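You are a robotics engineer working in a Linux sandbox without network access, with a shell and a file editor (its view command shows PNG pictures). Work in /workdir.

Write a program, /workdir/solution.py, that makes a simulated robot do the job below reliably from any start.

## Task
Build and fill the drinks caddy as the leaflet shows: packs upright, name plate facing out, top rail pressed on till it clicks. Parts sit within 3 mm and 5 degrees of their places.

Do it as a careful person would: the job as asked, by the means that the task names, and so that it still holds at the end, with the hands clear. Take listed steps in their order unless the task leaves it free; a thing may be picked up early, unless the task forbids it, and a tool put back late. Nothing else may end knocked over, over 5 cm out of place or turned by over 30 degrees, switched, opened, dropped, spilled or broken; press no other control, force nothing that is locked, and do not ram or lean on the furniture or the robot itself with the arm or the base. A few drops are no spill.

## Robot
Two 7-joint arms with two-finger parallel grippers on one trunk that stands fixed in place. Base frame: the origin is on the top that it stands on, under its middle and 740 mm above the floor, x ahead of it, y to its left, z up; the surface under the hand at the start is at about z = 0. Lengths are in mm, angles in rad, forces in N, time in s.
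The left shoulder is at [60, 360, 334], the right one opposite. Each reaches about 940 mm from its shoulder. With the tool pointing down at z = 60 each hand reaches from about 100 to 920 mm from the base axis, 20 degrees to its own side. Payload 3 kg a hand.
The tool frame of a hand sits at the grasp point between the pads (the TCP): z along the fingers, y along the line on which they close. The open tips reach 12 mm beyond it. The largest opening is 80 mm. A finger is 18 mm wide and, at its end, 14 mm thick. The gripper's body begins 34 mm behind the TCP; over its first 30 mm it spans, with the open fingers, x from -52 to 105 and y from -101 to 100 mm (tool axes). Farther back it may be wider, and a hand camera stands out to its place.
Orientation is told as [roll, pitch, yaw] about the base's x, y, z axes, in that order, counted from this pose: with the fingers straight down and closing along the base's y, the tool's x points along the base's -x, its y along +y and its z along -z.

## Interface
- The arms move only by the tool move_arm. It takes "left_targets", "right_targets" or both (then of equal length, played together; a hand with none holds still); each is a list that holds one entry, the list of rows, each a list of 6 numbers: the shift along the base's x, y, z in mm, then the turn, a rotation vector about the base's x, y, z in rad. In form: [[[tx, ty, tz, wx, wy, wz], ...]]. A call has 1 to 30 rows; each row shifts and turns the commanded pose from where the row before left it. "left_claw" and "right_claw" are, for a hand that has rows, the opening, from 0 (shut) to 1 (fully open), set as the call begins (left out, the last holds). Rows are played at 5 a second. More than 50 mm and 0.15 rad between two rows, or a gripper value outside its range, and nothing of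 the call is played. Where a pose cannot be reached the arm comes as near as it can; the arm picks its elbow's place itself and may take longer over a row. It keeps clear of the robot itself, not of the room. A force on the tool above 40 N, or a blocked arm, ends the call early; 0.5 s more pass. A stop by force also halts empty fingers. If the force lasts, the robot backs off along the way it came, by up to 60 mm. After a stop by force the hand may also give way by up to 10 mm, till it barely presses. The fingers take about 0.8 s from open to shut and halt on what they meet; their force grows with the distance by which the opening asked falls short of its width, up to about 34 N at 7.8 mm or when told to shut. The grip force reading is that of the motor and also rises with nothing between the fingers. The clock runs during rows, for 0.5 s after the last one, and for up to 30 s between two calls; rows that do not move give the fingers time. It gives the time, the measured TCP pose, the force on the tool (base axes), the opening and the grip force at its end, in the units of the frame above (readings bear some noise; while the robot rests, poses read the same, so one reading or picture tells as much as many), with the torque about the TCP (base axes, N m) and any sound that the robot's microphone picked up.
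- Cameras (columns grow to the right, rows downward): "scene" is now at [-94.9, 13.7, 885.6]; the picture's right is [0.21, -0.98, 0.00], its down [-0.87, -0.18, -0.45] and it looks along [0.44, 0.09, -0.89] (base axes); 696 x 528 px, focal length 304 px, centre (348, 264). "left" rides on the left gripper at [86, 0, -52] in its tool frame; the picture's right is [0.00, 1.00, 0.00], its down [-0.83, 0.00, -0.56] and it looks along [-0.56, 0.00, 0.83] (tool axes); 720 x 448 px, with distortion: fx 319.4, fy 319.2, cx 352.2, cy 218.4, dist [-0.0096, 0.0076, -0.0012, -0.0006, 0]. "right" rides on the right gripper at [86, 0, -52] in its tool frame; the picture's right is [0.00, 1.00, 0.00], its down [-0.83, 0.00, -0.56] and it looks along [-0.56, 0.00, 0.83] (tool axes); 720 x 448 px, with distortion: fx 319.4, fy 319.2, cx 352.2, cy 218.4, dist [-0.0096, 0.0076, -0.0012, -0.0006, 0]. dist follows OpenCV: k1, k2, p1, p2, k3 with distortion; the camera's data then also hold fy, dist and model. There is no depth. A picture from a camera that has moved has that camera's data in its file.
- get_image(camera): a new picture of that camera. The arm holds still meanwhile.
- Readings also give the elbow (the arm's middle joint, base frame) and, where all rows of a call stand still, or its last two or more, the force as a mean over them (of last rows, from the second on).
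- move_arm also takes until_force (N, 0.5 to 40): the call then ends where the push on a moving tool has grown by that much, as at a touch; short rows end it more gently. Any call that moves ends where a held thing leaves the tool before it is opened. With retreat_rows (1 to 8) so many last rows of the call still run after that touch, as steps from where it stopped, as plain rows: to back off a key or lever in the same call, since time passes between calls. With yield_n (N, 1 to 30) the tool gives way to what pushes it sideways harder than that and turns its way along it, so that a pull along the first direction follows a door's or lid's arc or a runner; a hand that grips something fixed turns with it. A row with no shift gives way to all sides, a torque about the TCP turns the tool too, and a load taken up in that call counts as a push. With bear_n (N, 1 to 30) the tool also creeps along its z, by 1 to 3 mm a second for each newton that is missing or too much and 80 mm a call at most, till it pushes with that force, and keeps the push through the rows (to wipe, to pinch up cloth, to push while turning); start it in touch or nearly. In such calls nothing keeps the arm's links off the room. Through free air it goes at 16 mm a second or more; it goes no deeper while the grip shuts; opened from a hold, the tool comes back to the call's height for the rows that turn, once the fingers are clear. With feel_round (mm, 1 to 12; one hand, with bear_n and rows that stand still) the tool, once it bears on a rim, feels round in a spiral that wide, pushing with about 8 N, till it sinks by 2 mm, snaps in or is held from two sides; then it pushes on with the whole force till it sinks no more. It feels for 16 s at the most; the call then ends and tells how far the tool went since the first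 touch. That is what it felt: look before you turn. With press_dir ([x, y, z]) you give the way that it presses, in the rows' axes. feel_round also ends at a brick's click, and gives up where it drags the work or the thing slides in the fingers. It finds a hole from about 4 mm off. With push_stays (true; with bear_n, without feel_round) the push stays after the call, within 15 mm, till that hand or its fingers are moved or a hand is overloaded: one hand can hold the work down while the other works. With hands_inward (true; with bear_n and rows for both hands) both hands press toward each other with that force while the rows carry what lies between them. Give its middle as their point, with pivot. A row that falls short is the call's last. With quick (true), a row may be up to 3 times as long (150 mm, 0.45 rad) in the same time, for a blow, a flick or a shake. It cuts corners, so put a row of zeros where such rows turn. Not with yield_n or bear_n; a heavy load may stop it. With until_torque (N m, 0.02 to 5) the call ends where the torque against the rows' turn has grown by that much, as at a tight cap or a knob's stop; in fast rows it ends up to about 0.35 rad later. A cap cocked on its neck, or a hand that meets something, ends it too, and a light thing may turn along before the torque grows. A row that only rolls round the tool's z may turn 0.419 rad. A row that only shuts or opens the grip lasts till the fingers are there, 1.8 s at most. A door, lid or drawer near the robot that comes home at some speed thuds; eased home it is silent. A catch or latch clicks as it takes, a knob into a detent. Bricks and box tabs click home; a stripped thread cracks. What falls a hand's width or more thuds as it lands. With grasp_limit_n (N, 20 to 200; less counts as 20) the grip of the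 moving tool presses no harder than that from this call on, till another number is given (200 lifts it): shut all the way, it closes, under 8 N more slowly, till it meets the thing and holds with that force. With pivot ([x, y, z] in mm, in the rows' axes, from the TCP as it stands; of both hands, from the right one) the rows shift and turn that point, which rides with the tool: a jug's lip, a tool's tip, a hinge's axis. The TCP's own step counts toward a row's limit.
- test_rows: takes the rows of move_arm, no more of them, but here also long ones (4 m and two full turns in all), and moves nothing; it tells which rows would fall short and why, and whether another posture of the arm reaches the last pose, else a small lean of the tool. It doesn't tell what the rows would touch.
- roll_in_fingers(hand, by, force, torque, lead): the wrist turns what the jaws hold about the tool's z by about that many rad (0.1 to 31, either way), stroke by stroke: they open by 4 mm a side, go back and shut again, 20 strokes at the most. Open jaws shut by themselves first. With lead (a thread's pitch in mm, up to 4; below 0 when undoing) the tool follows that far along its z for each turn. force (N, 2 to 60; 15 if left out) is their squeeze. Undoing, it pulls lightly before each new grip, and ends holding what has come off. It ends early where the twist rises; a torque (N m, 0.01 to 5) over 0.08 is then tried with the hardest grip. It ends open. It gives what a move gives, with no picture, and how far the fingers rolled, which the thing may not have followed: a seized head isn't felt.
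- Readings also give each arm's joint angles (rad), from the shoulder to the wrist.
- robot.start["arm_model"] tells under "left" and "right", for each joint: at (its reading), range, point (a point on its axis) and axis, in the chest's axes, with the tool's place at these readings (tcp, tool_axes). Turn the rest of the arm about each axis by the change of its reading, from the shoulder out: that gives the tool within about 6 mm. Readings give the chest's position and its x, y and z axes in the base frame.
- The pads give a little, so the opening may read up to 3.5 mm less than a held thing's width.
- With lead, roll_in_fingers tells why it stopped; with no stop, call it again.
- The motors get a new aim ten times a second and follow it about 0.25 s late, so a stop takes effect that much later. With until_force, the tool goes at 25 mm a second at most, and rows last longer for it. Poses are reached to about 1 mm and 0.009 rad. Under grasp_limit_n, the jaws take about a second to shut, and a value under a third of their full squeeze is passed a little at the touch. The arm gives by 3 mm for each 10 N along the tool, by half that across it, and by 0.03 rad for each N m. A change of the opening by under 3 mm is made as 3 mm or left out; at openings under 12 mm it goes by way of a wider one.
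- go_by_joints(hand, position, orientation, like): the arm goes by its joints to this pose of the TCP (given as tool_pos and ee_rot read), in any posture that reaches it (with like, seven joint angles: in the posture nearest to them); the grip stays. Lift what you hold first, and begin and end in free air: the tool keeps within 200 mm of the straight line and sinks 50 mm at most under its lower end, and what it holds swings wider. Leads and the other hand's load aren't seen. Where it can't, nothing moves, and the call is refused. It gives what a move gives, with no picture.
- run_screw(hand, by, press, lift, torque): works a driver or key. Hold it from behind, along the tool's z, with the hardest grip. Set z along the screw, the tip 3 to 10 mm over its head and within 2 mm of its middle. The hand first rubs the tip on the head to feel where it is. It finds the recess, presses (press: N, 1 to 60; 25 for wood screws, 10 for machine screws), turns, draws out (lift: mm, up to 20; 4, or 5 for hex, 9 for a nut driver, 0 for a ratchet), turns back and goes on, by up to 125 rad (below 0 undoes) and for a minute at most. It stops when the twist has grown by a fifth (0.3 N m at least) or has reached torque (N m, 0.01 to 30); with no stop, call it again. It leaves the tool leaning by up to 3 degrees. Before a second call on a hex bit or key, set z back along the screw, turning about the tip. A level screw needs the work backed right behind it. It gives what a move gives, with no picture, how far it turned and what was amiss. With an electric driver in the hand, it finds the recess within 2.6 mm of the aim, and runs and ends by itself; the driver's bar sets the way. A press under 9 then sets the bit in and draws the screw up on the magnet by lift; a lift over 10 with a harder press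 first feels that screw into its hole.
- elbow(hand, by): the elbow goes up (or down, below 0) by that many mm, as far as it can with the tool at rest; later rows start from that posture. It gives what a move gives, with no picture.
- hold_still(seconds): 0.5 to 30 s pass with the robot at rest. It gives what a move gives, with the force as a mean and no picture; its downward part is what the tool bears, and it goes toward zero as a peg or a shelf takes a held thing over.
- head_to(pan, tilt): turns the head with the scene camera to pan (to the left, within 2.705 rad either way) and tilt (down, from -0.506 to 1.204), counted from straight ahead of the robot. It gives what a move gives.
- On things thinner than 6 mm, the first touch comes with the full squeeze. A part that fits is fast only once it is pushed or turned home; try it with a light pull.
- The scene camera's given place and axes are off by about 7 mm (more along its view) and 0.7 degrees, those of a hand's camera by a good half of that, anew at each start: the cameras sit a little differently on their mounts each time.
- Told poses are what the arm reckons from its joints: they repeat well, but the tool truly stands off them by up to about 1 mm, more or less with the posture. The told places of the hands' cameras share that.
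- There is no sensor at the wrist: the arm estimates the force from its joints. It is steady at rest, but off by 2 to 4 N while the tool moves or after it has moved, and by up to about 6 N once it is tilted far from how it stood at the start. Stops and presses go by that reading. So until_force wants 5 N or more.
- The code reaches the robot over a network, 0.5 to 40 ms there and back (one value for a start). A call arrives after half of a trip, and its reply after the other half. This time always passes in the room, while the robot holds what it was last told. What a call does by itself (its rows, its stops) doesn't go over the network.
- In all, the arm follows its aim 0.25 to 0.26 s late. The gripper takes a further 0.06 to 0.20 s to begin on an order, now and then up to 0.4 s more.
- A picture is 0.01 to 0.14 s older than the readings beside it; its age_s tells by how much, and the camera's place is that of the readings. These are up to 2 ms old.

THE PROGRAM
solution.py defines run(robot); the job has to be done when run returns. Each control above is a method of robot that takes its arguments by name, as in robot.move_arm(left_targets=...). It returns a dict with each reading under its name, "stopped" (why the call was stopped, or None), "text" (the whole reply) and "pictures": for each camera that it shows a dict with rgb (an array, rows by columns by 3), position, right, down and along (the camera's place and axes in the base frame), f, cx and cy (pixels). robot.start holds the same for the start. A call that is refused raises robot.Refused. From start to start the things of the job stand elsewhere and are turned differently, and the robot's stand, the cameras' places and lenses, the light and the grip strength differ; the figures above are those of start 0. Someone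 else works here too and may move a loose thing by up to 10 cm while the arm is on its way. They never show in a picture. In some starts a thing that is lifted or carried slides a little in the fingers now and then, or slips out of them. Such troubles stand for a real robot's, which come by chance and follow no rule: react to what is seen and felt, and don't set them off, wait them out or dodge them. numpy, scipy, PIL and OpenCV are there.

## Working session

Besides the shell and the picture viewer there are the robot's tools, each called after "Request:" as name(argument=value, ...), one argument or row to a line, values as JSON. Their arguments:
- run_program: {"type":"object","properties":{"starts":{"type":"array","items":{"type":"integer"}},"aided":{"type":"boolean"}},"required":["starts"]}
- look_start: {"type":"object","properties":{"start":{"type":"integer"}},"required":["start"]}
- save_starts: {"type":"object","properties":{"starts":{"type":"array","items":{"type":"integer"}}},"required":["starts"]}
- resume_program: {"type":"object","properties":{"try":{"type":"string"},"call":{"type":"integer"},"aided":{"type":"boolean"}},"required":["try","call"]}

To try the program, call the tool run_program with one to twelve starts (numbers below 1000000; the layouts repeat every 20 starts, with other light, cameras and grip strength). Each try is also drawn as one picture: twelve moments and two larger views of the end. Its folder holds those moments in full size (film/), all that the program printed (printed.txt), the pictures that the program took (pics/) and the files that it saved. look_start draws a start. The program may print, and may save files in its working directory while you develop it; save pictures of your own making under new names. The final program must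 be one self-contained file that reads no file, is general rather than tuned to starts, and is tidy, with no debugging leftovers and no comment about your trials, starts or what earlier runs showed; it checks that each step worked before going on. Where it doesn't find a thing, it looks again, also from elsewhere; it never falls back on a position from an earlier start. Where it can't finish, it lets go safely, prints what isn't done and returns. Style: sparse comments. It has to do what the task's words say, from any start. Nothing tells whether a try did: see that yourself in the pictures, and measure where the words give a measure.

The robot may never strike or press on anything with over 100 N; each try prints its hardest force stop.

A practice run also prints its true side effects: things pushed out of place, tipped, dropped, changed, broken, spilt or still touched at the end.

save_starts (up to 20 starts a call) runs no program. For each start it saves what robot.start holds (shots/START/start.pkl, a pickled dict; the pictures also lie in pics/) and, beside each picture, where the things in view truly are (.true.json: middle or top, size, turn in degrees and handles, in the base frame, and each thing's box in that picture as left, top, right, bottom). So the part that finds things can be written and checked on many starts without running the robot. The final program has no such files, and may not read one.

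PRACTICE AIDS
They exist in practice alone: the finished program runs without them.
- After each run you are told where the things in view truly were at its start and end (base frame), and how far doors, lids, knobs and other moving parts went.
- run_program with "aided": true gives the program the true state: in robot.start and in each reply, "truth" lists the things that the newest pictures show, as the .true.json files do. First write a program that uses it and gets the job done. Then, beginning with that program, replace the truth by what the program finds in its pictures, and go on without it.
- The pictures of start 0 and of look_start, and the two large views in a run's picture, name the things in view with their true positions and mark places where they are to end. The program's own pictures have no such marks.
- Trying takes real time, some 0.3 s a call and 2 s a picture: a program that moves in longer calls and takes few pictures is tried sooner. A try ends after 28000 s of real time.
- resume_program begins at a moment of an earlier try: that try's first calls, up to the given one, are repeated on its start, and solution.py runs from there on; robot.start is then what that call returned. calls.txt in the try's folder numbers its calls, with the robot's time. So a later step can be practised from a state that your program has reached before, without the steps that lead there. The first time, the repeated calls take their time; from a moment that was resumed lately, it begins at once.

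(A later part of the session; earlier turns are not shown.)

```bash
cd /workdir && cat src/c_vision.py src/d_search.py
```

```text
# ---------------------------------------------------------------- fitting shapes to pictures

PIXEL_NOISE, BLUR_NOISE, SURFACE_NOISE = 0.7, 0.5, 0.12
POSE_NOISE = np.array([0.4, 0.4, 0.4, 0.001, 0.001, 0.001])
MOUNT_NOISE = np.array([3, 3, 4, 0.007, 0.007, 0.007])
RESTING = np.array([8, 8, 0.7, 0.003, 0.003, 0.1])
ANYHOW = np.array([8, 8, 6, 0.1, 0.1, 0.1])


def camera_pose(picture):
    axes = np.array([picture[k] for k in ("right", "down", "along")]).T
    return pose(picture["position"], Rotation.from_matrix(axes).as_matrix())


class View:
    """One picture of a hand camera, with the tool's pose when it was taken."""

    def __init__(self, picture, arm):
        self.arm, self.rgb = arm, picture["rgb"].astype(np.float32)
        self.told = camera_pose(picture)
        self.tool = self.told @ inv(arm.mount)
        self.f = np.array([picture["f"], picture.get("fy", picture["f"])])
        self.centre = np.array([picture["cx"], picture["cy"]])
        self.dist = np.array(picture.get("dist", np.zeros(5)), float)
        self.size = np.array(self.rgb.shape[1::-1])
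        self.fingers = [(Shape(finger_boxes(arm.width) + GROW * (0.5 + arm.doubt)), self.tool)]

    @property
    def camera(self):
        return self.told @ self.arm.mount_error

    def project(self, points):
        c = apply(inv(self.camera), points)
        z = np.maximum(c[..., 2], 1.0)
        x, y = c[..., 0] / z, c[..., 1] / z
        r = np.minimum(x * x + y * y, 3.0)
        k1, k2, p1, p2 = self.dist[:4]
        g = 1 + r * (k1 + r * k2)
        uv = np.stack([x * g + 2 * p1 * x * y + p2 * (r + 2 * x * x),
                       y * g + 2 * p2 * x * y + p1 * (r + 2 * y * y)], -1)
        return np.where(c[..., 2:] > 10, uv * self.f + self.centre, -1e3)

    def sample(self, uv):
        grid = uv.reshape(len(uv), -1, 2).astype(np.float32)
        return cv2.remap(self.rgb, grid, None, cv2.INTER_LINEAR, borderMode=cv2.BORDER_REPLICATE).reshape(uv.shape[:-1] + (3,))

    def frames(self, uv):
        return ((uv > 4) & (uv < self.size - 5)).all(-1)

    def open_at(self, uv):
        """Which pixels show something else than the fingers."""
        free = np.ones(self.rgb.shape[:2], np.uint8)
        for low, high in self.fingers[0][0].boxes + GROW:
            corners = self.project(apply(self.tool, np.where(CORNERS > 0, high, low)))
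            cv2.fillConvexPoly(free, cv2.convexHull(corners.astype(np.int32)), 0)
        column, row = np.moveaxis(np.clip(uv, 0, self.size - 1).astype(int), -1, 0)
        return free[row, column] * self.frames(uv)

    def sees(self, points, screens=()):
        """Which points lie in the picture and behind neither the fingers nor a (shape, pose) of screens."""
        ok = self.frames(self.project(points))
        for shape, T in [*self.fingers, *screens]:
            back = inv(T)
            ok[ok] = ~hidden(apply(back, self.camera[:3, 3]), apply(back, points[ok]), shape.boxes - GROW * 0.6)
        return ok


class Edges:
    """Contrast profiles across the visible edges of a shape, in one view."""
    STEP = 0.5

    def __init__(self, view, shape, T, reach, screens=()):
        R, camera = T[:3, :3], view.camera
        e = shape.outline(apply(inv(T), camera[:3, 3]))
        a, b = apply(T, e[:, :3]), apply(T, e[:, 3:6])
        ray = camera[:3, 3] - (a + b) / 2
        ray /= norm(ray)[:, None]
        facing = np.stack([(ray * (e[:, k:k + 3] @ R.T)).sum(1) for k in (6, 9)], 1)
        along = view.project(b) - view.project(a)
        ok = (facing.max(1) > 0.05) & (norm(along) > 2.5)
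        ok &= view.sees(np.vstack([a, b]), [(shape, T), *screens]).reshape(2, -1).all(0)
        self.view, self.index, self.count = view, np.flatnonzero(ok), ok.sum()
        if not self.count:
            return
        e, a, b, along, facing = e[ok], a[ok], b[ok], along[ok], facing[ok]
        self.points, self.weight = (a + b) / 2, np.minimum(norm(along), 20) / 20
        runs = np.abs(e[:, 3:6] - e[:, :3]).argmax(1)
        totals = np.bincount(runs, self.weight)
        self.share = self.weight * np.minimum(np.sqrt(totals.max() / totals[runs]), 4)
        normal = along[:, ::-1] * (1, -1) / norm(along)[:, None]
        c = apply(inv(camera), self.points)
        slope = normal * view.f / c[:, 2:]
        self.slope = np.c_[slope, -(slope * c[:, :2]).sum(1) / c[:, 2]] @ camera[:3, :3].T

        self.half = int(reach / self.STEP) + 2
        offsets = np.arange(-self.half - 2, self.half + 3) * self.STEP
        spots = view.project(a[:, None] + (b - a)[:, None] * np.linspace(0.05, 0.95, 9)[:, None])
        colour = view.sample(spots[:, :, None] + normal[:, None, None] * offsets[:, None]).mean(1)
        change = (colour[:, 4:] + colour[:, 3:-1] - colour[:, 1:-3] - colour[:, :-4]) / 3
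        change /= colour.mean(2, keepdims=True).mean(1, keepdims=True) + 12
        grey = change.mean(2)
        tint = norm(change - grey[..., None])
        outward = np.array([(self.slope * (e[:, k:k + 3] @ R.T)).sum(1) for k in (6, 9)])
        self.outward, self.bulge = np.sign(outward).mean(0), outward.sum(0)
        sign = (-e[:, 12] * np.sign(outward[1]) * (facing[:, 0] > 0.05))[:, None]
        grey = np.where(sign == 0, grey, np.maximum(grey * sign, 0))
        self.contrast = np.hypot(grey, np.where(sign == 0, 1.0, 0.5) * tint)
        self.response = self.contrast ** 2 / (self.contrast ** 2 + 0.04 ** 2)
        self.crest = self.response * (self.contrast / (cv2.dilate(self.contrast, np.ones((1, 9))) + 1e-6)) ** 2

    def jacobian(self, origin):
        return np.c_[self.slope, np.cross(self.points - origin, self.slope)]

    def score(self, origin, twists, slack):
        """Summed edge evidence, within slack pixels, with the shape moved by each twist."""
        crest = cv2.GaussianBlur(cv2.dilate(self.crest, np.ones((1, 2 * int(slack) + 1))), (0, 1), slack + 0.3)
        k = np.rint(twists @ self.jacobian(origin).T / self.STEP).astype(int)
        return crest[np.arange(self.count), np.clip(k + self.half, 0, 2 * self.half)] @ self.share

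    def match(self, spread):
        """Offset in pixels to the likeliest contrast peak of each edge, and that peak's response."""
        c = self.contrast
        at = np.arange(1 - self.half, self.half) * self.STEP
        peak = (c[:, 1:-1] >= c[:, :-2]) & (c[:, 1:-1] > c[:, 2:])
        merit = peak * np.sqrt(c[:, 1:-1]) * np.exp(-0.5 * (at / spread) ** 2)
        k, rows = merit.argmax(1), np.arange(self.count)
        lo, mid, hi = c[rows, k], c[rows, k + 1], c[rows, k + 2]
        fine = np.clip(0.5 * (lo - hi) / np.minimum(lo - 2 * mid + hi, -1e-9), -0.5, 0.5)
        return at[k] + fine * self.STEP, self.response[rows, k + 1] * peak[rows, k]

    def equations(self, origin, spread):
        """Normal equations for the shape's twist about origin, allowing for a blurred outline and the told pose's error."""
        offset, response = self.match(spread)
        w = np.sqrt(self.weight * self.share) * response * np.maximum(1 - (offset / (2 * spread)) ** 2, 0) ** 2 / PIXEL_NOISE ** 2
        J = self.jacobian(origin)
        N, noise = np.c_[J, self.outward, self.bulge], np.r_[POSE_NOISE, BLUR_NOISE, SURFACE_NOISE]
        shared = (J.T * w) @ N @ np.linalg.inv((N.T * w) @ N + np.diag(noise ** -2.0))
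        K = (J.T - shared @ N.T) * w
        return K @ J, K @ offset


def edges_in(views, shape, T, reach, screens=()):
    return [edges for edges in (Edges(view, shape, T, reach, screens) for view in views) if edges.count > 2]


def support(views, shape, T, screens=(), swell=0):
    """The share of the shape's visible edges that the pictures bear out, with its outline up to swell steps off."""
    found, total = edges_in(views, shape, T, 3, screens), 0
    for e in found:
        crest = cv2.dilate(e.crest, np.ones((1, 3)))
        total += max(crest[np.arange(e.count), e.half + (k * e.outward).astype(int)] @ e.share for k in range(-swell, swell + 1))
    return total / (sum(e.share.sum() for e in found) + 1.5)


def snap(views, shape, T, spans, screens=(), axes=np.eye(3)):
    """T moved to where the edges agree best, within spans (a twist's six limits, in axes)."""
    spans, turn = np.array(spans, float), np.kron(np.eye(2), axes)
    found = edges_in(views, shape, T, 0, screens)
    if not found:
        return T
    pace = np.abs(np.vstack([edges.jacobian(T[:3, 3]) for edges in found]) @ turn)
    found = edges_in(views, shape, T, np.percentile(pace @ spans, 90) + 3, screens)
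    pace = np.percentile(pace, 95, axis=0)
    slack = 0.8
    while np.prod(2 * np.ceil(spans * pace / slack) + 1) > 4000:
        slack *= 1.15
    counts = np.ceil(spans * pace / slack)
    cell, best = spans / np.maximum(counts, 1), np.zeros((1, 6))
    while True:
        grid = np.stack(np.meshgrid(*[np.arange(-n, n + 1) for n in counts]), -1).reshape(-1, 6)
        twists = np.unique((best[:, None] + grid * cell).reshape(-1, 6).round(6), axis=0)
        score = sum(edges.score(T[:3, 3], twists @ turn.T, slack) for edges in found)
        score *= 1 - 0.04 * norm(twists / (spans + 1e-9)) ** 2
        best = twists[np.argsort(-score)[:max(8, 2000 // 3 ** np.count_nonzero(spans))]]
        if slack < 1:
            return nudged(T, turn @ best[0])
        slack, cell, counts = slack / 2, cell / 2, np.minimum(counts, 1)


def fit(views, shape, T, sigmas=RESTING, screens=(), spreads=(2, 1.3, 1), prior=None, axes=np.eye(3)):
    """The pose that suits the edges best; sigmas (in axes) tell how far it may lie from the prior."""
    prior = T if prior is None else prior
    turn = np.kron(np.eye(2), axes)
    stiffness = turn @ np.diag(np.asarray(sigmas) ** -2.0) @ turn.T
    for spread in spreads:
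        H, g = stiffness.copy(), stiffness @ gap(T, prior)
        for edges in edges_in(views, shape, T, 2 * spread + 1, screens):
            h, pull = edges.equations(T[:3, 3], spread)
            H, g = H + h, g + pull
        T = nudged(T, np.linalg.solve(H, g))
    return T


def calibrate(arm, views, thing):
    """Finds how the hand's camera truly sits, together with the pose of a resting thing."""
    shape, prior = thing.shape, thing.T
    stiffness = np.r_[MOUNT_NOISE, RESTING] ** -2.0
    for spans in ((16, 16, 12, 0, 0, 0.04), (7, 7, 5, 0, 0, 0.02), (4, 4, 3, 0, 0, 0.01), None, None, None):
        H, g = np.diag(stiffness), stiffness * np.r_[gap(arm.mount_error, np.eye(4)), gap(thing.T, prior)]
        for view in views:
            T = thing.T
            if spans:
                T = fit([view], shape, snap([view], shape, T, spans), (5, 5, 5, 0.01, 0.01, 0.02))
            if support([view], shape, T) < 0.45:
                continue
            h, pull = Edges(view, shape, T, 3).equations(T[:3, 3], 1)
            R, arm_of_turn = view.camera[:3, :3], T[:3, 3] - view.camera[:3, 3]
            A = np.c_[-np.kron(np.eye(2), R), np.eye(6)]
            A[:3, 3:6] = -np.cross(R.T, arm_of_turn).T
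            H, g = H + A.T @ h @ A, g + A.T @ (pull + h @ gap(thing.T, T))
        step = np.linalg.solve(H, g)
        arm.mount_error = arm.mount_error @ pose(step[:3], rot(step[3:6]))
        thing.T = nudged(thing.T, step[6:])


def pad_offset(views, width):
    """Where the middle between the pads shows in the tool's axes. The mean of the views blurs all else away."""
    blend, pads = copy.copy(views[0]), pads_shape(width)
    blend.rgb, blend.fingers = np.mean([view.rgb for view in views], 0), []
    T = fit([blend], pads, snap([blend], pads, blend.tool, (3, 3, 3, 0, 0, 0)), (3, 3, 3, 0.002, 0.002, 0.002))
    return (inv(blend.tool) @ T)[:3, 3] * (support([blend], pads, T) > 0.5)


# ---------------------------------------------------------------- searching the pictures

DIRECTIONS = 24


def ridges(rgb):
    """For each direction, counted from down the rows, how clearly an edge runs that way at each pixel."""
    image = cv2.GaussianBlur(np.log(rgb + 12), (0, 0), 0.7)
    gx, gy = (cv2.Sobel(image, cv2.CV_32F, *order) / 8 for order in ((0, 1), (1, 0)))
    xx, xy, yy = (cv2.blur((a * b).mean(2), (2, 2)) for a, b in ((gx, gx), (gx, gy), (gy, gy)))
    scale = 1 / (0.5 * (xx + yy) + 0.5 * cv2.dilate(xx + yy, np.ones((3, 3))) + 0.03 ** 2)
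    return [np.maximum(((yy - xx) * float(np.cos(angle)) - 2 * xy * float(np.sin(angle))) * scale, 0) ** 2
            for angle in np.arange(DIRECTIONS) * 2 * PI / DIRECTIONS]


class Level:
    """What the views agree to see in one level plane: edge strength by direction, on a grid."""

    def __init__(self, views, z, region, step, blur=3):
        self.z, self.step = z, step
        self.xs, self.ys = (np.arange(lo, hi, step) for lo, hi in region)
        grid = np.stack(np.meshgrid(self.xs, self.ys, [z], indexing="ij"), -1)[:, :, 0]
        self.strength, count = np.zeros((DIRECTIONS,) + grid.shape[:2], np.float32), np.float32(0.7)
        for view in views:
            uv = view.project(grid)
            seen = cv2.erode(view.open_at(uv), np.ones((3, 3)))
            self.strength += [cv2.dilate(ridge * seen, np.ones((blur, blur))) for ridge in ridges(view.sample(uv))]
            count = count + seen
        self.strength /= count

    def match(self, lines, yaws):
        """For each grid point, how well an outline (rows of middle and direction) fits there at best, and its yaw."""
        lengthwise = np.abs(lines[:, 2 + np.abs(lines[:, 2:]).sum(0).argmax()]) > 0.5
        weights = np.where(lengthwise, 0.7 / lengthwise.sum(), 0.3 / (~lengthwise).sum()).astype(np.float32)
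        pad = int(norm(lines[:, :2]).max() / self.step) + 2
        padded = np.pad(self.strength, ((0, 0), (pad, pad), (pad, pad)))
        rows, columns = self.strength.shape[1:]
        best, turned = np.zeros((2, rows, columns), np.float32)
        for yaw in yaws:
            R = rot(EZ * yaw)[:2, :2]
            offsets = np.rint(lines[:, :2] @ R.T / self.step).astype(int) + pad
            kinds = np.rint((np.arctan2(lines[:, 3], lines[:, 2]) + yaw) / PI * DIRECTIONS).astype(int)
            score = np.zeros_like(best)
            for (i, j), k, weight in zip(offsets, kinds % DIRECTIONS, weights):
                score += weight * padded[k, i:i + rows, j:j + columns]
            turned[score > best] = yaw
            best = np.maximum(best, score)
        return best, turned

    def peaks(self, score, turned, count, half):
        """The best places, at most two within each outline of these half sizes."""
        size = 2 * int(4 / self.step) + 1
        i, j = np.nonzero((score >= cv2.dilate(score, np.ones((size, size)))) & (score > 0))
        found = []
        for k in np.argsort(-score[i, j])[:30 * count]:
            T = flat(self.xs[i[k]], self.ys[j[k]], self.z, turned[i[k], j[k]])
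            if sum((np.abs(apply(inv(other), T[:3, 3])[:2]) < half + 4).all() for other in found) < 2:
                found.append(T)
            if len(found) == count:
                break
        return found


def top_outline(shape, R=np.eye(3)):
    """For a shape resting with axes R: the edges of its upper face, and the heights of that face and of its foot."""
    a, b = shape.edges[:, :3] @ R.T, shape.edges[:, 3:6] @ R.T
    middle = (shape.lo + shape.hi) / 2 @ R.T
    level = np.abs(a[:, 2] - b[:, 2]) < 0.1
    top = a[level, 2].max()
    upper = level & (a[:, 2] > top - 0.5)
    lines = np.c_[((a + b) / 2 - middle)[upper, :2], ((b - a) / norm(b - a)[:, None])[upper, :2]]
    return lines, pose((-middle[0], -middle[1], -top), R), top - (np.array([shape.lo, shape.hi]) @ R[2]).min()


def candidates(views, shape, floor, region, count, R=np.eye(3), step=1.5, yaws=(0, PI), blur=3):
    """Poses where the shape may rest on the floor height, the likeliest first."""
    lines, below, height = top_outline(shape, R)
    reach = norm(lines[:, :2]).max()
    level = Level(views, floor + height, np.array(region) + (-reach, reach), step, blur)
    score, turned = level.match(lines[::len(lines) // 80 + 1], np.arange(*yaws, blur * step / reach))
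    return [T @ below for T in level.peaks(score, turned, count, np.abs(lines[:, :2]).max(0))]


def likeness(view, strength, edges, poses):
    """For each pose, the summed strength along the edges that face the camera, and their number."""
    R, ray = poses[:, :3, :3].transpose(0, 2, 1), poses[:, None, :3, 3] - view.camera[:3, 3]
    a, b = (edges[:, k:k + 3] @ R + poses[:, None, :3, 3] for k in (0, 3))
    eye = -ray @ poses[:, :3, :3]
    facing = np.minimum(*(((edges[:, :3] - eye) * edges[:, k:k + 3]).sum(2) for k in (6, 9))) < 0
    a, b = view.project(a), view.project(b)
    kind = np.rint(np.arctan2(*np.moveaxis(b - a, -1, 0)) / PI * DIRECTIONS).astype(int) % DIRECTIONS
    column, row = np.moveaxis(np.clip((a + b) / 2, 0, view.size - 1).astype(int), -1, 0)
    value = strength[kind, row, column] * (facing & view.frames((a + b) / 2))
    return np.array([value.sum(1), (value != 0).sum(1)])


def hunt(views, shape, poses, sway, count, axes=np.eye(3)):
    """The poses that suit the edges best, found by letting the better of many poses stray, less in each round."""
    random, middle = np.random.default_rng(0), pose((shape.lo + shape.hi) / 2)
    found, turn = [np.array(ridges(view.rgb)) for view in views], np.kron(np.eye(2), axes)
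    for slack in (6, 4, 3, 2, 1):
        edges, total = shape.edges[::len(shape.edges) // (40 + 240 // slack) + 1], 0
        for view, strength in zip(views, found):
            strength = np.array([cv2.blur(cv2.dilate(ridge, np.ones((slack + 1,) * 2)), (slack,) * 2) for ridge in strength])
            strength -= np.array([cv2.blur(ridge, (41, 41)) for ridge in strength]) + 0.05
            total += np.hstack([likeness(view, strength, edges, poses[k:k + 2000]) for k in range(0, len(poses), 2000)])
        poses = distinct(shape, poses[np.argsort(-total[0] / np.sqrt(total[1] + 10))[:3000]], 100 if slack > 1 else count)
        if slack > 1:
            twists = random.normal(size=(100, len(poses), 6)) * sway * slack / 6 @ turn.T
            twists[0] = 0
            poses = (twisted(poses @ middle, twists) @ inv(middle)).reshape(-1, 4, 4)
    return poses


def distinct(shape, poses, count, apart=4.0):
    """The first poses that each put the shape's corners somewhere else."""
    corners = np.where(CORNERS > 0, shape.hi, shape.lo) @ poses[:, :3, :3].transpose(0, 2, 1) + poses[:, None, :3, 3]
    kept, left = [], np.ones(len(poses), bool)
    while left.any() and len(kept) < count:
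        kept.append(left.argmax())
        left &= norm(corners - corners[kept[-1]]).max(1) > apart
    return poses[kept]


def overlaps(shape, T, others, by=2.0):
    return any(separation(solids(shape.boxes, T), solids(other.boxes, at), 1) < -by for other, at in others)


def polish(views, shape, T, screens, may_lean):
    """The pose near T that the pictures bear out best, after its support."""
    T = fit(views, shape, snap(views, shape, T, (3, 3, 1.5, 0, 0, 0.02), screens), RESTING, screens)
    score = support(views, shape, T, screens)
    if may_lean and score > 0.35:
        turn = 18 / np.max(shape.hi - shape.lo)
        leant = fit(views, shape, snap(views, shape, T, (3, 3, 3, turn, turn, turn), screens), ANYHOW, screens)
        if support(views, shape, leant, screens) > score + 0.05:
            return support(views, shape, leant, screens), leant
    return score, T


def search(views, shape, region, count, floors, rests, screens):
    """Up to count poses where the pictures show the shape, apart from the screens and each other, after their supports."""
    rough = [fit(views, shape, T, spreads=(3, 2, 1.3, 1)) for floor in floors for R in rests
             for T in candidates(views, shape, floor, region, 2 * count + 2, R)]
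    solid = [screen for screen in screens if screen[0] is not BASE]
    kept = []
    for T in sorted(rough, key=lambda T: -support(views, shape, T)):
        if len(kept) < count and not overlaps(shape, T, solid + kept):
            kept.append((shape, T))
    found = [polish(views, shape, T, [*screens, *kept[:k], *kept[k + 1:]], len(rests) > 1) for k, (_, T) in enumerate(kept)]
    found.sort(key=lambda item: -item[0])
    return [(score, T) for k, (score, T) in enumerate(found)
            if not overlaps(shape, T, [*screens, *((shape, better) for _, better in found[:k])], 3)]


def patches(views, shape, T, axis, side, screens):
    """One face of a block as each view shows it: colours at about 2 mm, which of them are seen, and how squarely."""
    half = (shape.hi - shape.lo) / 2
    spans = [np.linspace(2 - h, h - 2, int(h)) for h in np.delete(half, axis)]
    grid = np.insert(np.stack(np.meshgrid(*spans, indexing="ij"), -1), axis, side * half[axis], -1)
    points = apply(T, grid + shape.lo + half)
    for view in views:
        ray = view.camera[:3, 3] - points.mean((0, 1))
        facing = side * ray @ T[:3, axis] / norm(ray)
        if facing > 0.25:
            seen = view.sees(points.reshape(-1, 3), screens).reshape(points.shape[:2])
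            if seen.mean() > 0.3:
                yield view.sample(view.project(points)), seen, facing


def tint_of(views, T, screens):
    """A pack's colour, as the logarithms of red and of blue over green."""
    total, weight = np.zeros(2), 1e-6
    for axis, side in itertools.product(range(3), (-1, 1)):
        for rgb, seen, facing in patches(views, PACK, T, axis, side, screens):
            w = facing ** 2 * np.sqrt(seen.sum())
            total += w * np.median(np.log((rgb[seen][:, [0, 2]] + 5) / (rgb[seen][:, 1:2] + 5)), 0)
            weight += w
    return total / weight


def uprightness(views, T, screens):
    """Above 0 where the cup that is printed on a pack's wide faces lies in the half that T takes for the lower."""
    votes = []
    for side in (-1, 1):
        for rgb, seen, facing in patches(views, PACK, T, 1, side, screens):
            if seen[3:-3, 14:27].mean() > 0.9:
                grey = np.log(rgb.mean(2) + 8)
                ink = np.abs(grey[9:14].mean(0) - (grey[:2].mean(0) + grey[-2:].mean(0)) / 2)
                lower, upper = ink[13:18].mean(), ink[-18:-13].mean()
                votes.append(facing * (lower - upper) / (lower + upper + 0.1))
    return sum(votes)


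def lettering(views, T, side, screens):
    """How strongly one face of the name plate is printed, or None if no view shows it."""
    marks = []
    for rgb, seen, _ in patches(views, PLATE, T, 1, side, screens):
        if seen[5:-5, 6:13].mean() > 0.8:
            marks.append(np.abs(np.diff(np.log(rgb.mean(2) + 8), axis=0))[5:-5, 6:13].mean())
    return max(marks, default=None)
```

```bash
cd /workdir && cat src/e_arm.py src/f_cell.py
```

```text
# ---------------------------------------------------------------- arms

DOWN = np.diag([-1.0, 1.0, -1.0])
STILL = [0.0] * 6


def pointing(yaw, tilt=0.0):
    """Tool axes; a tilt above 0 leans the wrist away from the camera's side."""
    return rot(EZ * yaw) @ rot(EY * tilt) @ DOWN


class Arm:
    def __init__(self, robot, side):
        self.robot, self.side = robot, side
        start, model = robot.start, robot.start["arm_model"][side]
        chest = pose(start["chest position"], np.array(start["chest axes"]).T)
        self.zero, self.limits = np.array(model["at"]), np.array(model["range"])
        self.points, self.axes = apply(chest, model["point"]), np.array(model["axis"]) @ chest[:3, :3].T
        self.axes /= norm(self.axes)[:, None]
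        self.zero_tool = chest @ pose(model["tcp"], np.array(model["tool_axes"]).T)
        self.shoulder = self.points[0]
        self.clicks, self.pads = 0, np.eye(4)
        self.read(start)
        self.aim, self.opening = self.T, self.width
        self.mount = inv(self.T) @ camera_pose(start["pictures"][side])
        self.mount_error, self.doubt = np.eye(4), 6.0
        self.held = self.grasp = self.span = None

    def read(self, reply):
        side = self.side
        axes = Rotation.from_euler("xyz", reply[side + "_ee_rot"]).as_matrix() @ DOWN
        self.T = pose(reply[side + "_tool_pos"], axes) @ self.pads
        self.q, self.width = np.array(reply[side + "_joint angles"]), reply[side + "_width"]
        self.force, self.stopped, self.text = np.array(reply[side + "_force"]), reply["stopped"], reply["text"]
        self.clicks += "click" in self.text or "snap" in self.text

    def call(self, control, **arguments):
        try:
            self.read(getattr(self.robot, control)(**arguments))
        except self.robot.Refused as refusal:
            raise Trouble("the %s arm refused: %s" % (self.side, refusal))

    def recentre(self, offset):
        """Moves the tool frame to where the pads truly are."""
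        step = pose(offset)
        self.pads, self.T, self.aim, self.mount = self.pads @ step, self.T @ step, self.aim @ step, inv(step) @ self.mount

    def forward(self, q):
        """Tool poses, and each joint's point and axis, for rows of joint angles."""
        R, t = np.tile(np.eye(3), (len(q), 1, 1)), np.zeros((len(q), 3))
        points, axes = np.empty((2, len(q), 7, 3))
        for i in range(7):
            points[:, i], axes[:, i] = R @ self.points[i] + t, R @ self.axes[i]
            R = R @ Rotation.from_rotvec(np.outer(q[:, i] - self.zero[i], self.axes[i])).as_matrix()
            t = points[:, i] - R @ self.points[i]
        T = np.tile(np.eye(4), (len(q), 1, 1))
        T[:, :3, :3], T[:, :3, 3] = R, t
        return T @ self.zero_tool, points, axes

    def postures(self, targets):
        """Joint angles with the elbow straight up for each tool pose, and how awkward each is (over 10: out of reach)."""
        targets = np.reshape(targets, (-1, 4, 4))
        wrist = targets[:, :3, 3] - 210 * targets[:, :3, 2] - self.shoulder
        q = np.tile([0.0, 0.35, 0.0, 2.0, 0.0, 0.8, 0.0], (len(targets), 1))
        q[:, 0] = np.arctan2(wrist[:, 1], wrist[:, 0]) * self.axes[0, 2]
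        turn = self.forward(q)[0][:, :3, :3].transpose(0, 2, 1) @ targets[:, :3, :3]
        q[:, 6] = np.arctan2(turn[:, 1, 0] - turn[:, 0, 1], turn[:, 0, 0] + turn[:, 1, 1])
        q[:, 6] *= np.sign(self.axes[6] @ self.zero_tool[:3, 2])
        for _ in range(25):
            T, points, axes = self.forward(q)
            error = np.c_[(targets[:, :3, 3] - T[:, :3, 3]) / 300,
                          rotvec(targets[:, :3, :3] @ T[:, :3, :3].transpose(0, 2, 1))]
            J = np.concatenate([np.cross(axes, T[:, None, :3, 3] - points) / 300, axes], 2)
            J[:, 2] = 0
            step = (J @ np.linalg.solve(J.transpose(0, 2, 1) @ J + 1e-3 * np.eye(6), error[..., None]))[..., 0]
            q += step / np.maximum(1, np.abs(step).max(1, keepdims=True) / 0.35)
            if np.abs(step).max() < 1e-5:
                break
        middle = self.limits.mean(1)
        q = middle + wrap(q - middle)
        wrists = np.stack([wrist + self.shoulder, points[:, 4]], 1)
        apart = norm(wrists[..., :2] - self.shoulder[:2] * (1, -1)).min(1)
        slack = np.c_[q - self.limits[:, 0], self.limits[:, 1] - q, (q[:, 3] - 0.55) / 2, (apart - 285) / 200,
                      norm(np.cross(axes[:, 4], axes[:, 6])) - 0.05]
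        # By leaning its elbow the robot folds a little closer than the upright one allows, most with a straight wrist.
        slack[:, 10] = 2 * (slack[:, 10] + 0.04 + 0.05 * np.cos(q[:, 4]) ** 2)
        cost = (np.maximum(1 - slack / 0.35, 0) ** 2).sum(1) * 3 + 0.2 * q[:, 4] ** 2
        return q, np.where((slack.min(1) < 0.05) | (norm(error) > 2e-3), 100, cost)

    def rows(self, rows, opening=None, **options):
        """Plays rows of shifts and turns; tells whether something stopped them."""
        if opening is not None:
            self.opening = min(opening, 80)
            options[self.side + "_claw"] = float(self.opening / 80)
        for first in range(0, len(rows), 30):
            path = list(itertools.accumulate(np.array(rows[first:first + 30]), nudged, initial=self.aim))
            told = np.array(path) @ inv(self.pads)
            steps = [gap(a, b).round(6).tolist() for a, b in zip(told, told[1:])]
            self.call("move_arm", **{self.side + "_targets": [steps]}, **options)
            self.aim = path[-1]
            if self.stopped or "out of reach" in self.text:
                self.aim, self.stopped = self.T, self.stopped or "out of reach"
            elif norm(gap(path[0], self.aim)[:3]) > 60 and norm(self.force) < 8:
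                # A stop leaves the commanded pose in doubt; long free moves show where it is.
                self.aim = nudged(self.aim, 0.4 * gap(self.aim, self.T))
            if self.held and self.width < self.span - min(4, 0.7 * self.span):
                thing, self.held = self.held, None
                thing.T, thing.lost = self.T @ inv(self.grasp), True
                raise Trouble("it slipped out of the fingers")
            if self.stopped:
                return True
        return False

    def follow(self, poses, opening=None, rest=0, **options):
        rows = [gap(a, b) for a, b in zip([self.aim, *poses], poses)]
        return self.rows(rows + [STILL] * rest, opening, **options)

    def shift(self, by, step=45.0, opening=None, rest=0, **options):
        return self.follow(line(self.aim, shifted(self.aim, by), step), opening, rest, **options)

    def bulk(self, poses):
        """The solids of the hand, as it is and as it is told to open, and of its load at these tool poses."""
        load = [solids(self.held.shape.boxes, np.array(poses) @ inv(self.grasp))] if self.held else []
        return [hand(poses, self.width), hand(poses, self.opening), *load]

    def outward(self, T):
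        away = (T[:3, 3] - self.shoulder) * (1, 1, 0)
        return away / norm(away)

    def arrived(self, T):
        error = gap(self.T, T)
        return norm(error[:3]) < 5 and norm(error[3:]) < 0.04

    def sweep(self, q, poses):
        """Rows' poses from one pose to another, along the path that turning the joints evenly gives."""
        def reached(shares):
            return self.forward(q[0] + np.outer(shares, q[1] - q[0]))[0]

        shares = np.linspace(0, 1, 41)
        dense = reached(shares)
        steps = np.maximum(norm(np.diff(dense[:, :3, 3], axis=0)) / 44,
                           norm(rotvec(dense[1:, :3, :3] @ dense[:-1, :3, :3].transpose(0, 2, 1))) / 0.135)
        length = np.r_[0, np.cumsum(steps)]
        shares = np.r_[np.interp(np.linspace(0, length[-1], int(length[-1]) + 2)[1:-1], length, shares), 1]
        before, after = gap(dense[0], poses[0]), gap(dense[-1], poses[1])
        path = [nudged(T, before + s * (after - before)) for T, s in zip(reached(shares), shares)]
        return [T for a, b in zip([poses[0], *path], path) for T in line(a, b, 49, 0.148)]

    def viewpoint(self, at, distance, yaw, tilt):
        """The tool pose that aims the camera at a point."""
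        R = pointing(yaw, tilt)
        return pose(np.asarray(at, float) - R @ (distance * self.mount[:3, 2] + self.mount[:3, 3]), R)

    def look(self):
        return View(self.robot.get_image(camera=self.side)["pictures"][self.side], self)


# ---------------------------------------------------------------- moving about the table

HOVER = 40.0
MEETING_PLACES = ((560, -190, 200), (480, -90, 230), (400, 0, 270))


class Cell:
    """The two arms, what is known to stand round them, and safe ways between poses."""

    def __init__(self, robot):
        self.robot = robot
        self.arms = {side: Arm(robot, side) for side in ("left", "right")}
        self.things, self.parked = [], set()
        unknown = Shape([box((100, 600), (-520, 660), (0, 105))])
        envelope = Shape([box((-330, 330), (-2, 2), (0, 300))])
        self.outlines = [Thing("parts", unknown, np.eye(4)), Thing("leaflet", envelope, leaning(LEAFLET_X, 180))]

    def other(self, arm):
        return self.arms["left" if arm.side == "right" else "right"]

    def obstacles(self, skip=(), floor=True):
        held = [arm.held for arm in self.arms.values()]
        rows = [solids(thing.boxes, thing.T) for thing in self.things + self.outlines
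                if thing not in skip and thing not in held and not thing.lost]
        return np.vstack([solids(ROOM if floor else ROOM[1:], np.eye(4))] + rows)

    def clearance(self, arm, poses, alone=False):
        """The gap that the hand and its load leave at each of these tool poses."""
        other, obstacles = self.other(arm), self.obstacles()
        if not alone and other.side not in self.parked:
            obstacles = np.vstack([obstacles, *other.bulk([other.T])])
        return np.min([separations(part, obstacles, 55).reshape(len(poses), -1).min(1) for part in arm.bulk(poses)], 0)

    def waypoints(self, arm, ends):
        """The two ends, then poses above them and high between them, with their joint angles."""
        raised = [shifted(T, EZ * by + arm.outward(T) * out) for T in ends
                  for by, out in ((30, 0), (70, 0), (120, 0), (170, 0), (50, 50), (120, 80)) if T[2, 3] + by < 330]
        q, cost = arm.postures(ends + raised)
        q[0] = q[0] if cost[0] < 10 else arm.q
        if cost[1] > 10:
            raise Trouble("the place is out of the %s hand's reach" % arm.side)
        upright = arm.postures([pose(arm.shoulder * (1, 1, 0) + (reach, 0, z), DOWN)
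                                for reach in (380, 480, 600) for z in (210, 300)])[0]
        high = np.array([[turn, *bent[1:6], roll] for bent in upright for roll in q[:2, 6]
                         for turn in np.linspace(q[0, 0], q[1, 0], 4)])
        kept = [k for k in range(len(q)) if k < 2 or cost[k] < 10]
        return np.array([*np.array(ends + raised)[kept], *arm.forward(high)[0]]), np.vstack([q[kept], high])

    def route(self, arm, target):
        """The shortest way to the target that keeps clear of everything, by more the farther it is from its ends."""
        poses, q = self.waypoints(arm, [arm.aim, target])
        room = self.clearance(arm, poses)

        def clear(path, margin):
            away = np.maximum(norm(np.array(path)[:, None, :2, 3] - poses[:2, :2, 3]) - 5, 0)
            return self.clearance(arm, path) >= np.minimum((room[:2] - 2 + margin / 100 * away).min(1), margin)

        for margin in (50, 22, 8) if arm.held else (22, 8):
            length = norm(poses[:, None, :3, 3] - poses[:, :3, 3]) / 60 + np.abs(q[:, None] - q).max(2) / 0.2 + 2
            length += 60 * np.maximum(q[:, 3] - 2.93, 0)
            length[:, ~clear(poses, margin)] = 0
            legs = {}
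            while True:
                previous = dijkstra(length, indices=0, return_predecessors=True)[1]
                if previous[1] < 0:
                    break
                way = [1]
                while way[0]:
                    way.insert(0, previous[way[0]])
                for a, b in zip(way, way[1:]):
                    if (a, b) not in legs:
                        path = legs[a, b] = arm.sweep(q[[a, b]], poses[[a, b]])
                        dense = [T for A, B in zip([poses[a], *path], path) for T in line(A, B, 20, 0.08)]
                        length[a, b] *= clear(dense, margin).all()
                if all(length[a, b] for a, b in zip(way, way[1:])):
                    return [T for a, b in zip(way, way[1:]) for T in [*legs[a, b], poses[b]]]
        raise Trouble("the %s hand has no clear way" % arm.side)

    def travel(self, arm, target, opening=None):
        other = self.other(arm)
        if other.side not in self.parked and not other.held:
            self.park(other)
        self.parked.discard(arm.side)
        self.go(arm, target, opening, 1)

    def go(self, arm, target, opening=None, rest=0):
        arm.opening = arm.opening if opening is None else opening
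        for _ in range(3):
            arm.follow(self.route(arm, target), opening, rest)
            if arm.arrived(target):
                return
            if arm.stopped == "out of reach":
                self.unfold(arm)
            elif arm.stopped:
                raise Trouble("the %s hand met something" % arm.side)
            arm.aim = arm.T
        raise Trouble("the %s hand fell short" % arm.side)

    def unfold(self, arm):
        """Frees an arm that has leant its elbow too far."""
        way = line(arm.T, shifted(arm.T, 45 * arm.outward(arm.T) + 10 * EZ), 15)
        if self.clearance(arm, way).min() > 5:
            arm.follow(way)
        arm.call("elbow", hand=arm.side, by=200)

    def park(self, arm):
        outward = np.sign(arm.shoulder[1])
        self.go(arm, pose(arm.shoulder * (1, 1, 0) + (300, 290 * outward, 290), pointing(0.3 * outward)))
        self.parked.add(arm.side)

    def view(self, arm, T):
        self.travel(arm, T, None if arm.held else 80)
        return arm.look()

    def usable(self, arm, poses, margin=25.0, awkward=3.0):
        """Those of the poses that the arm reaches with room to spare, the easiest first."""
        cost, room = arm.postures(poses)[1], self.clearance(arm, poses, not self.other(arm).held)
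        return [poses[k] for k in np.argsort(cost) if cost[k] < awkward and room[k] > margin]

    def meeting(self, first, relative, penalties):
        """A pose in free air for one hand from which the other reaches one of the relative poses, and which one."""
        second, inward = self.other(first), -np.sign(first.shoulder[1])
        options = [(pose(at, rot(EX * inward * lean) @ rot(-EY * out) @ pointing(roll * PI / 6)), 0.5 * k)
                   for k, at in enumerate(MEETING_PLACES) for lean in (0.1, 0.45, 0.8, 1.15, 1.45)
                   for out in (-0.2, 0.25, 0.7) for roll in range(12)]
        poses, cost = (np.array(column) for column in zip(*options))
        cost += first.postures(poses)[1] + 100 * (self.clearance(first, poses, True) < 25)
        theirs = poses[:, None] @ np.array(relative)
        i, j = np.nonzero((cost < 5)[:, None] & (theirs[..., 2, 2] < 0.15) & (inward * theirs[..., 1, 2] < 0.05))
        total = cost[i] + np.array(penalties)[j] + 2 * np.maximum(theirs[i, j, 2, 2] + 0.4, 0)
        i, j, total = (column[np.argsort(total)[:1500]] for column in (i, j, total))
        if len(i):
            total += np.maximum(*(second.postures(theirs[i, j] @ pose(-EZ * back))[1] for back in (0, HOVER)))
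        for k in np.argsort(total)[:50]:
            if total[k] < 30 and self.clearance(second, theirs[i[k], j[k]][None], True)[0] > 25:
                return poses[i[k]], j[k]
        raise Trouble("the hands cannot meet")

    def varied(self, arm, poses, count):
        """A few usable poses that differ most in their axes, in an order that is quick to visit."""
        poses = self.usable(arm, poses)
        chosen = poses[:1]
        while len(chosen) < min(count, len(poses)):
            chosen.append(max(poses, key=lambda T: min(norm(gap(T, other)[3:]) for other in chosen)))
        rolls = arm.postures(chosen)[0][:, 6] if chosen else []
        chosen = [chosen[k] for k in np.argsort(rolls)]
        return chosen[::-1] if chosen and arm.q[6] > np.mean(rolls) else chosen


def leaning(x, y):
    return flat(x, y, 5, -PI / 2) @ pose(R=rot(-EX * LEAFLET_LEAN))
```

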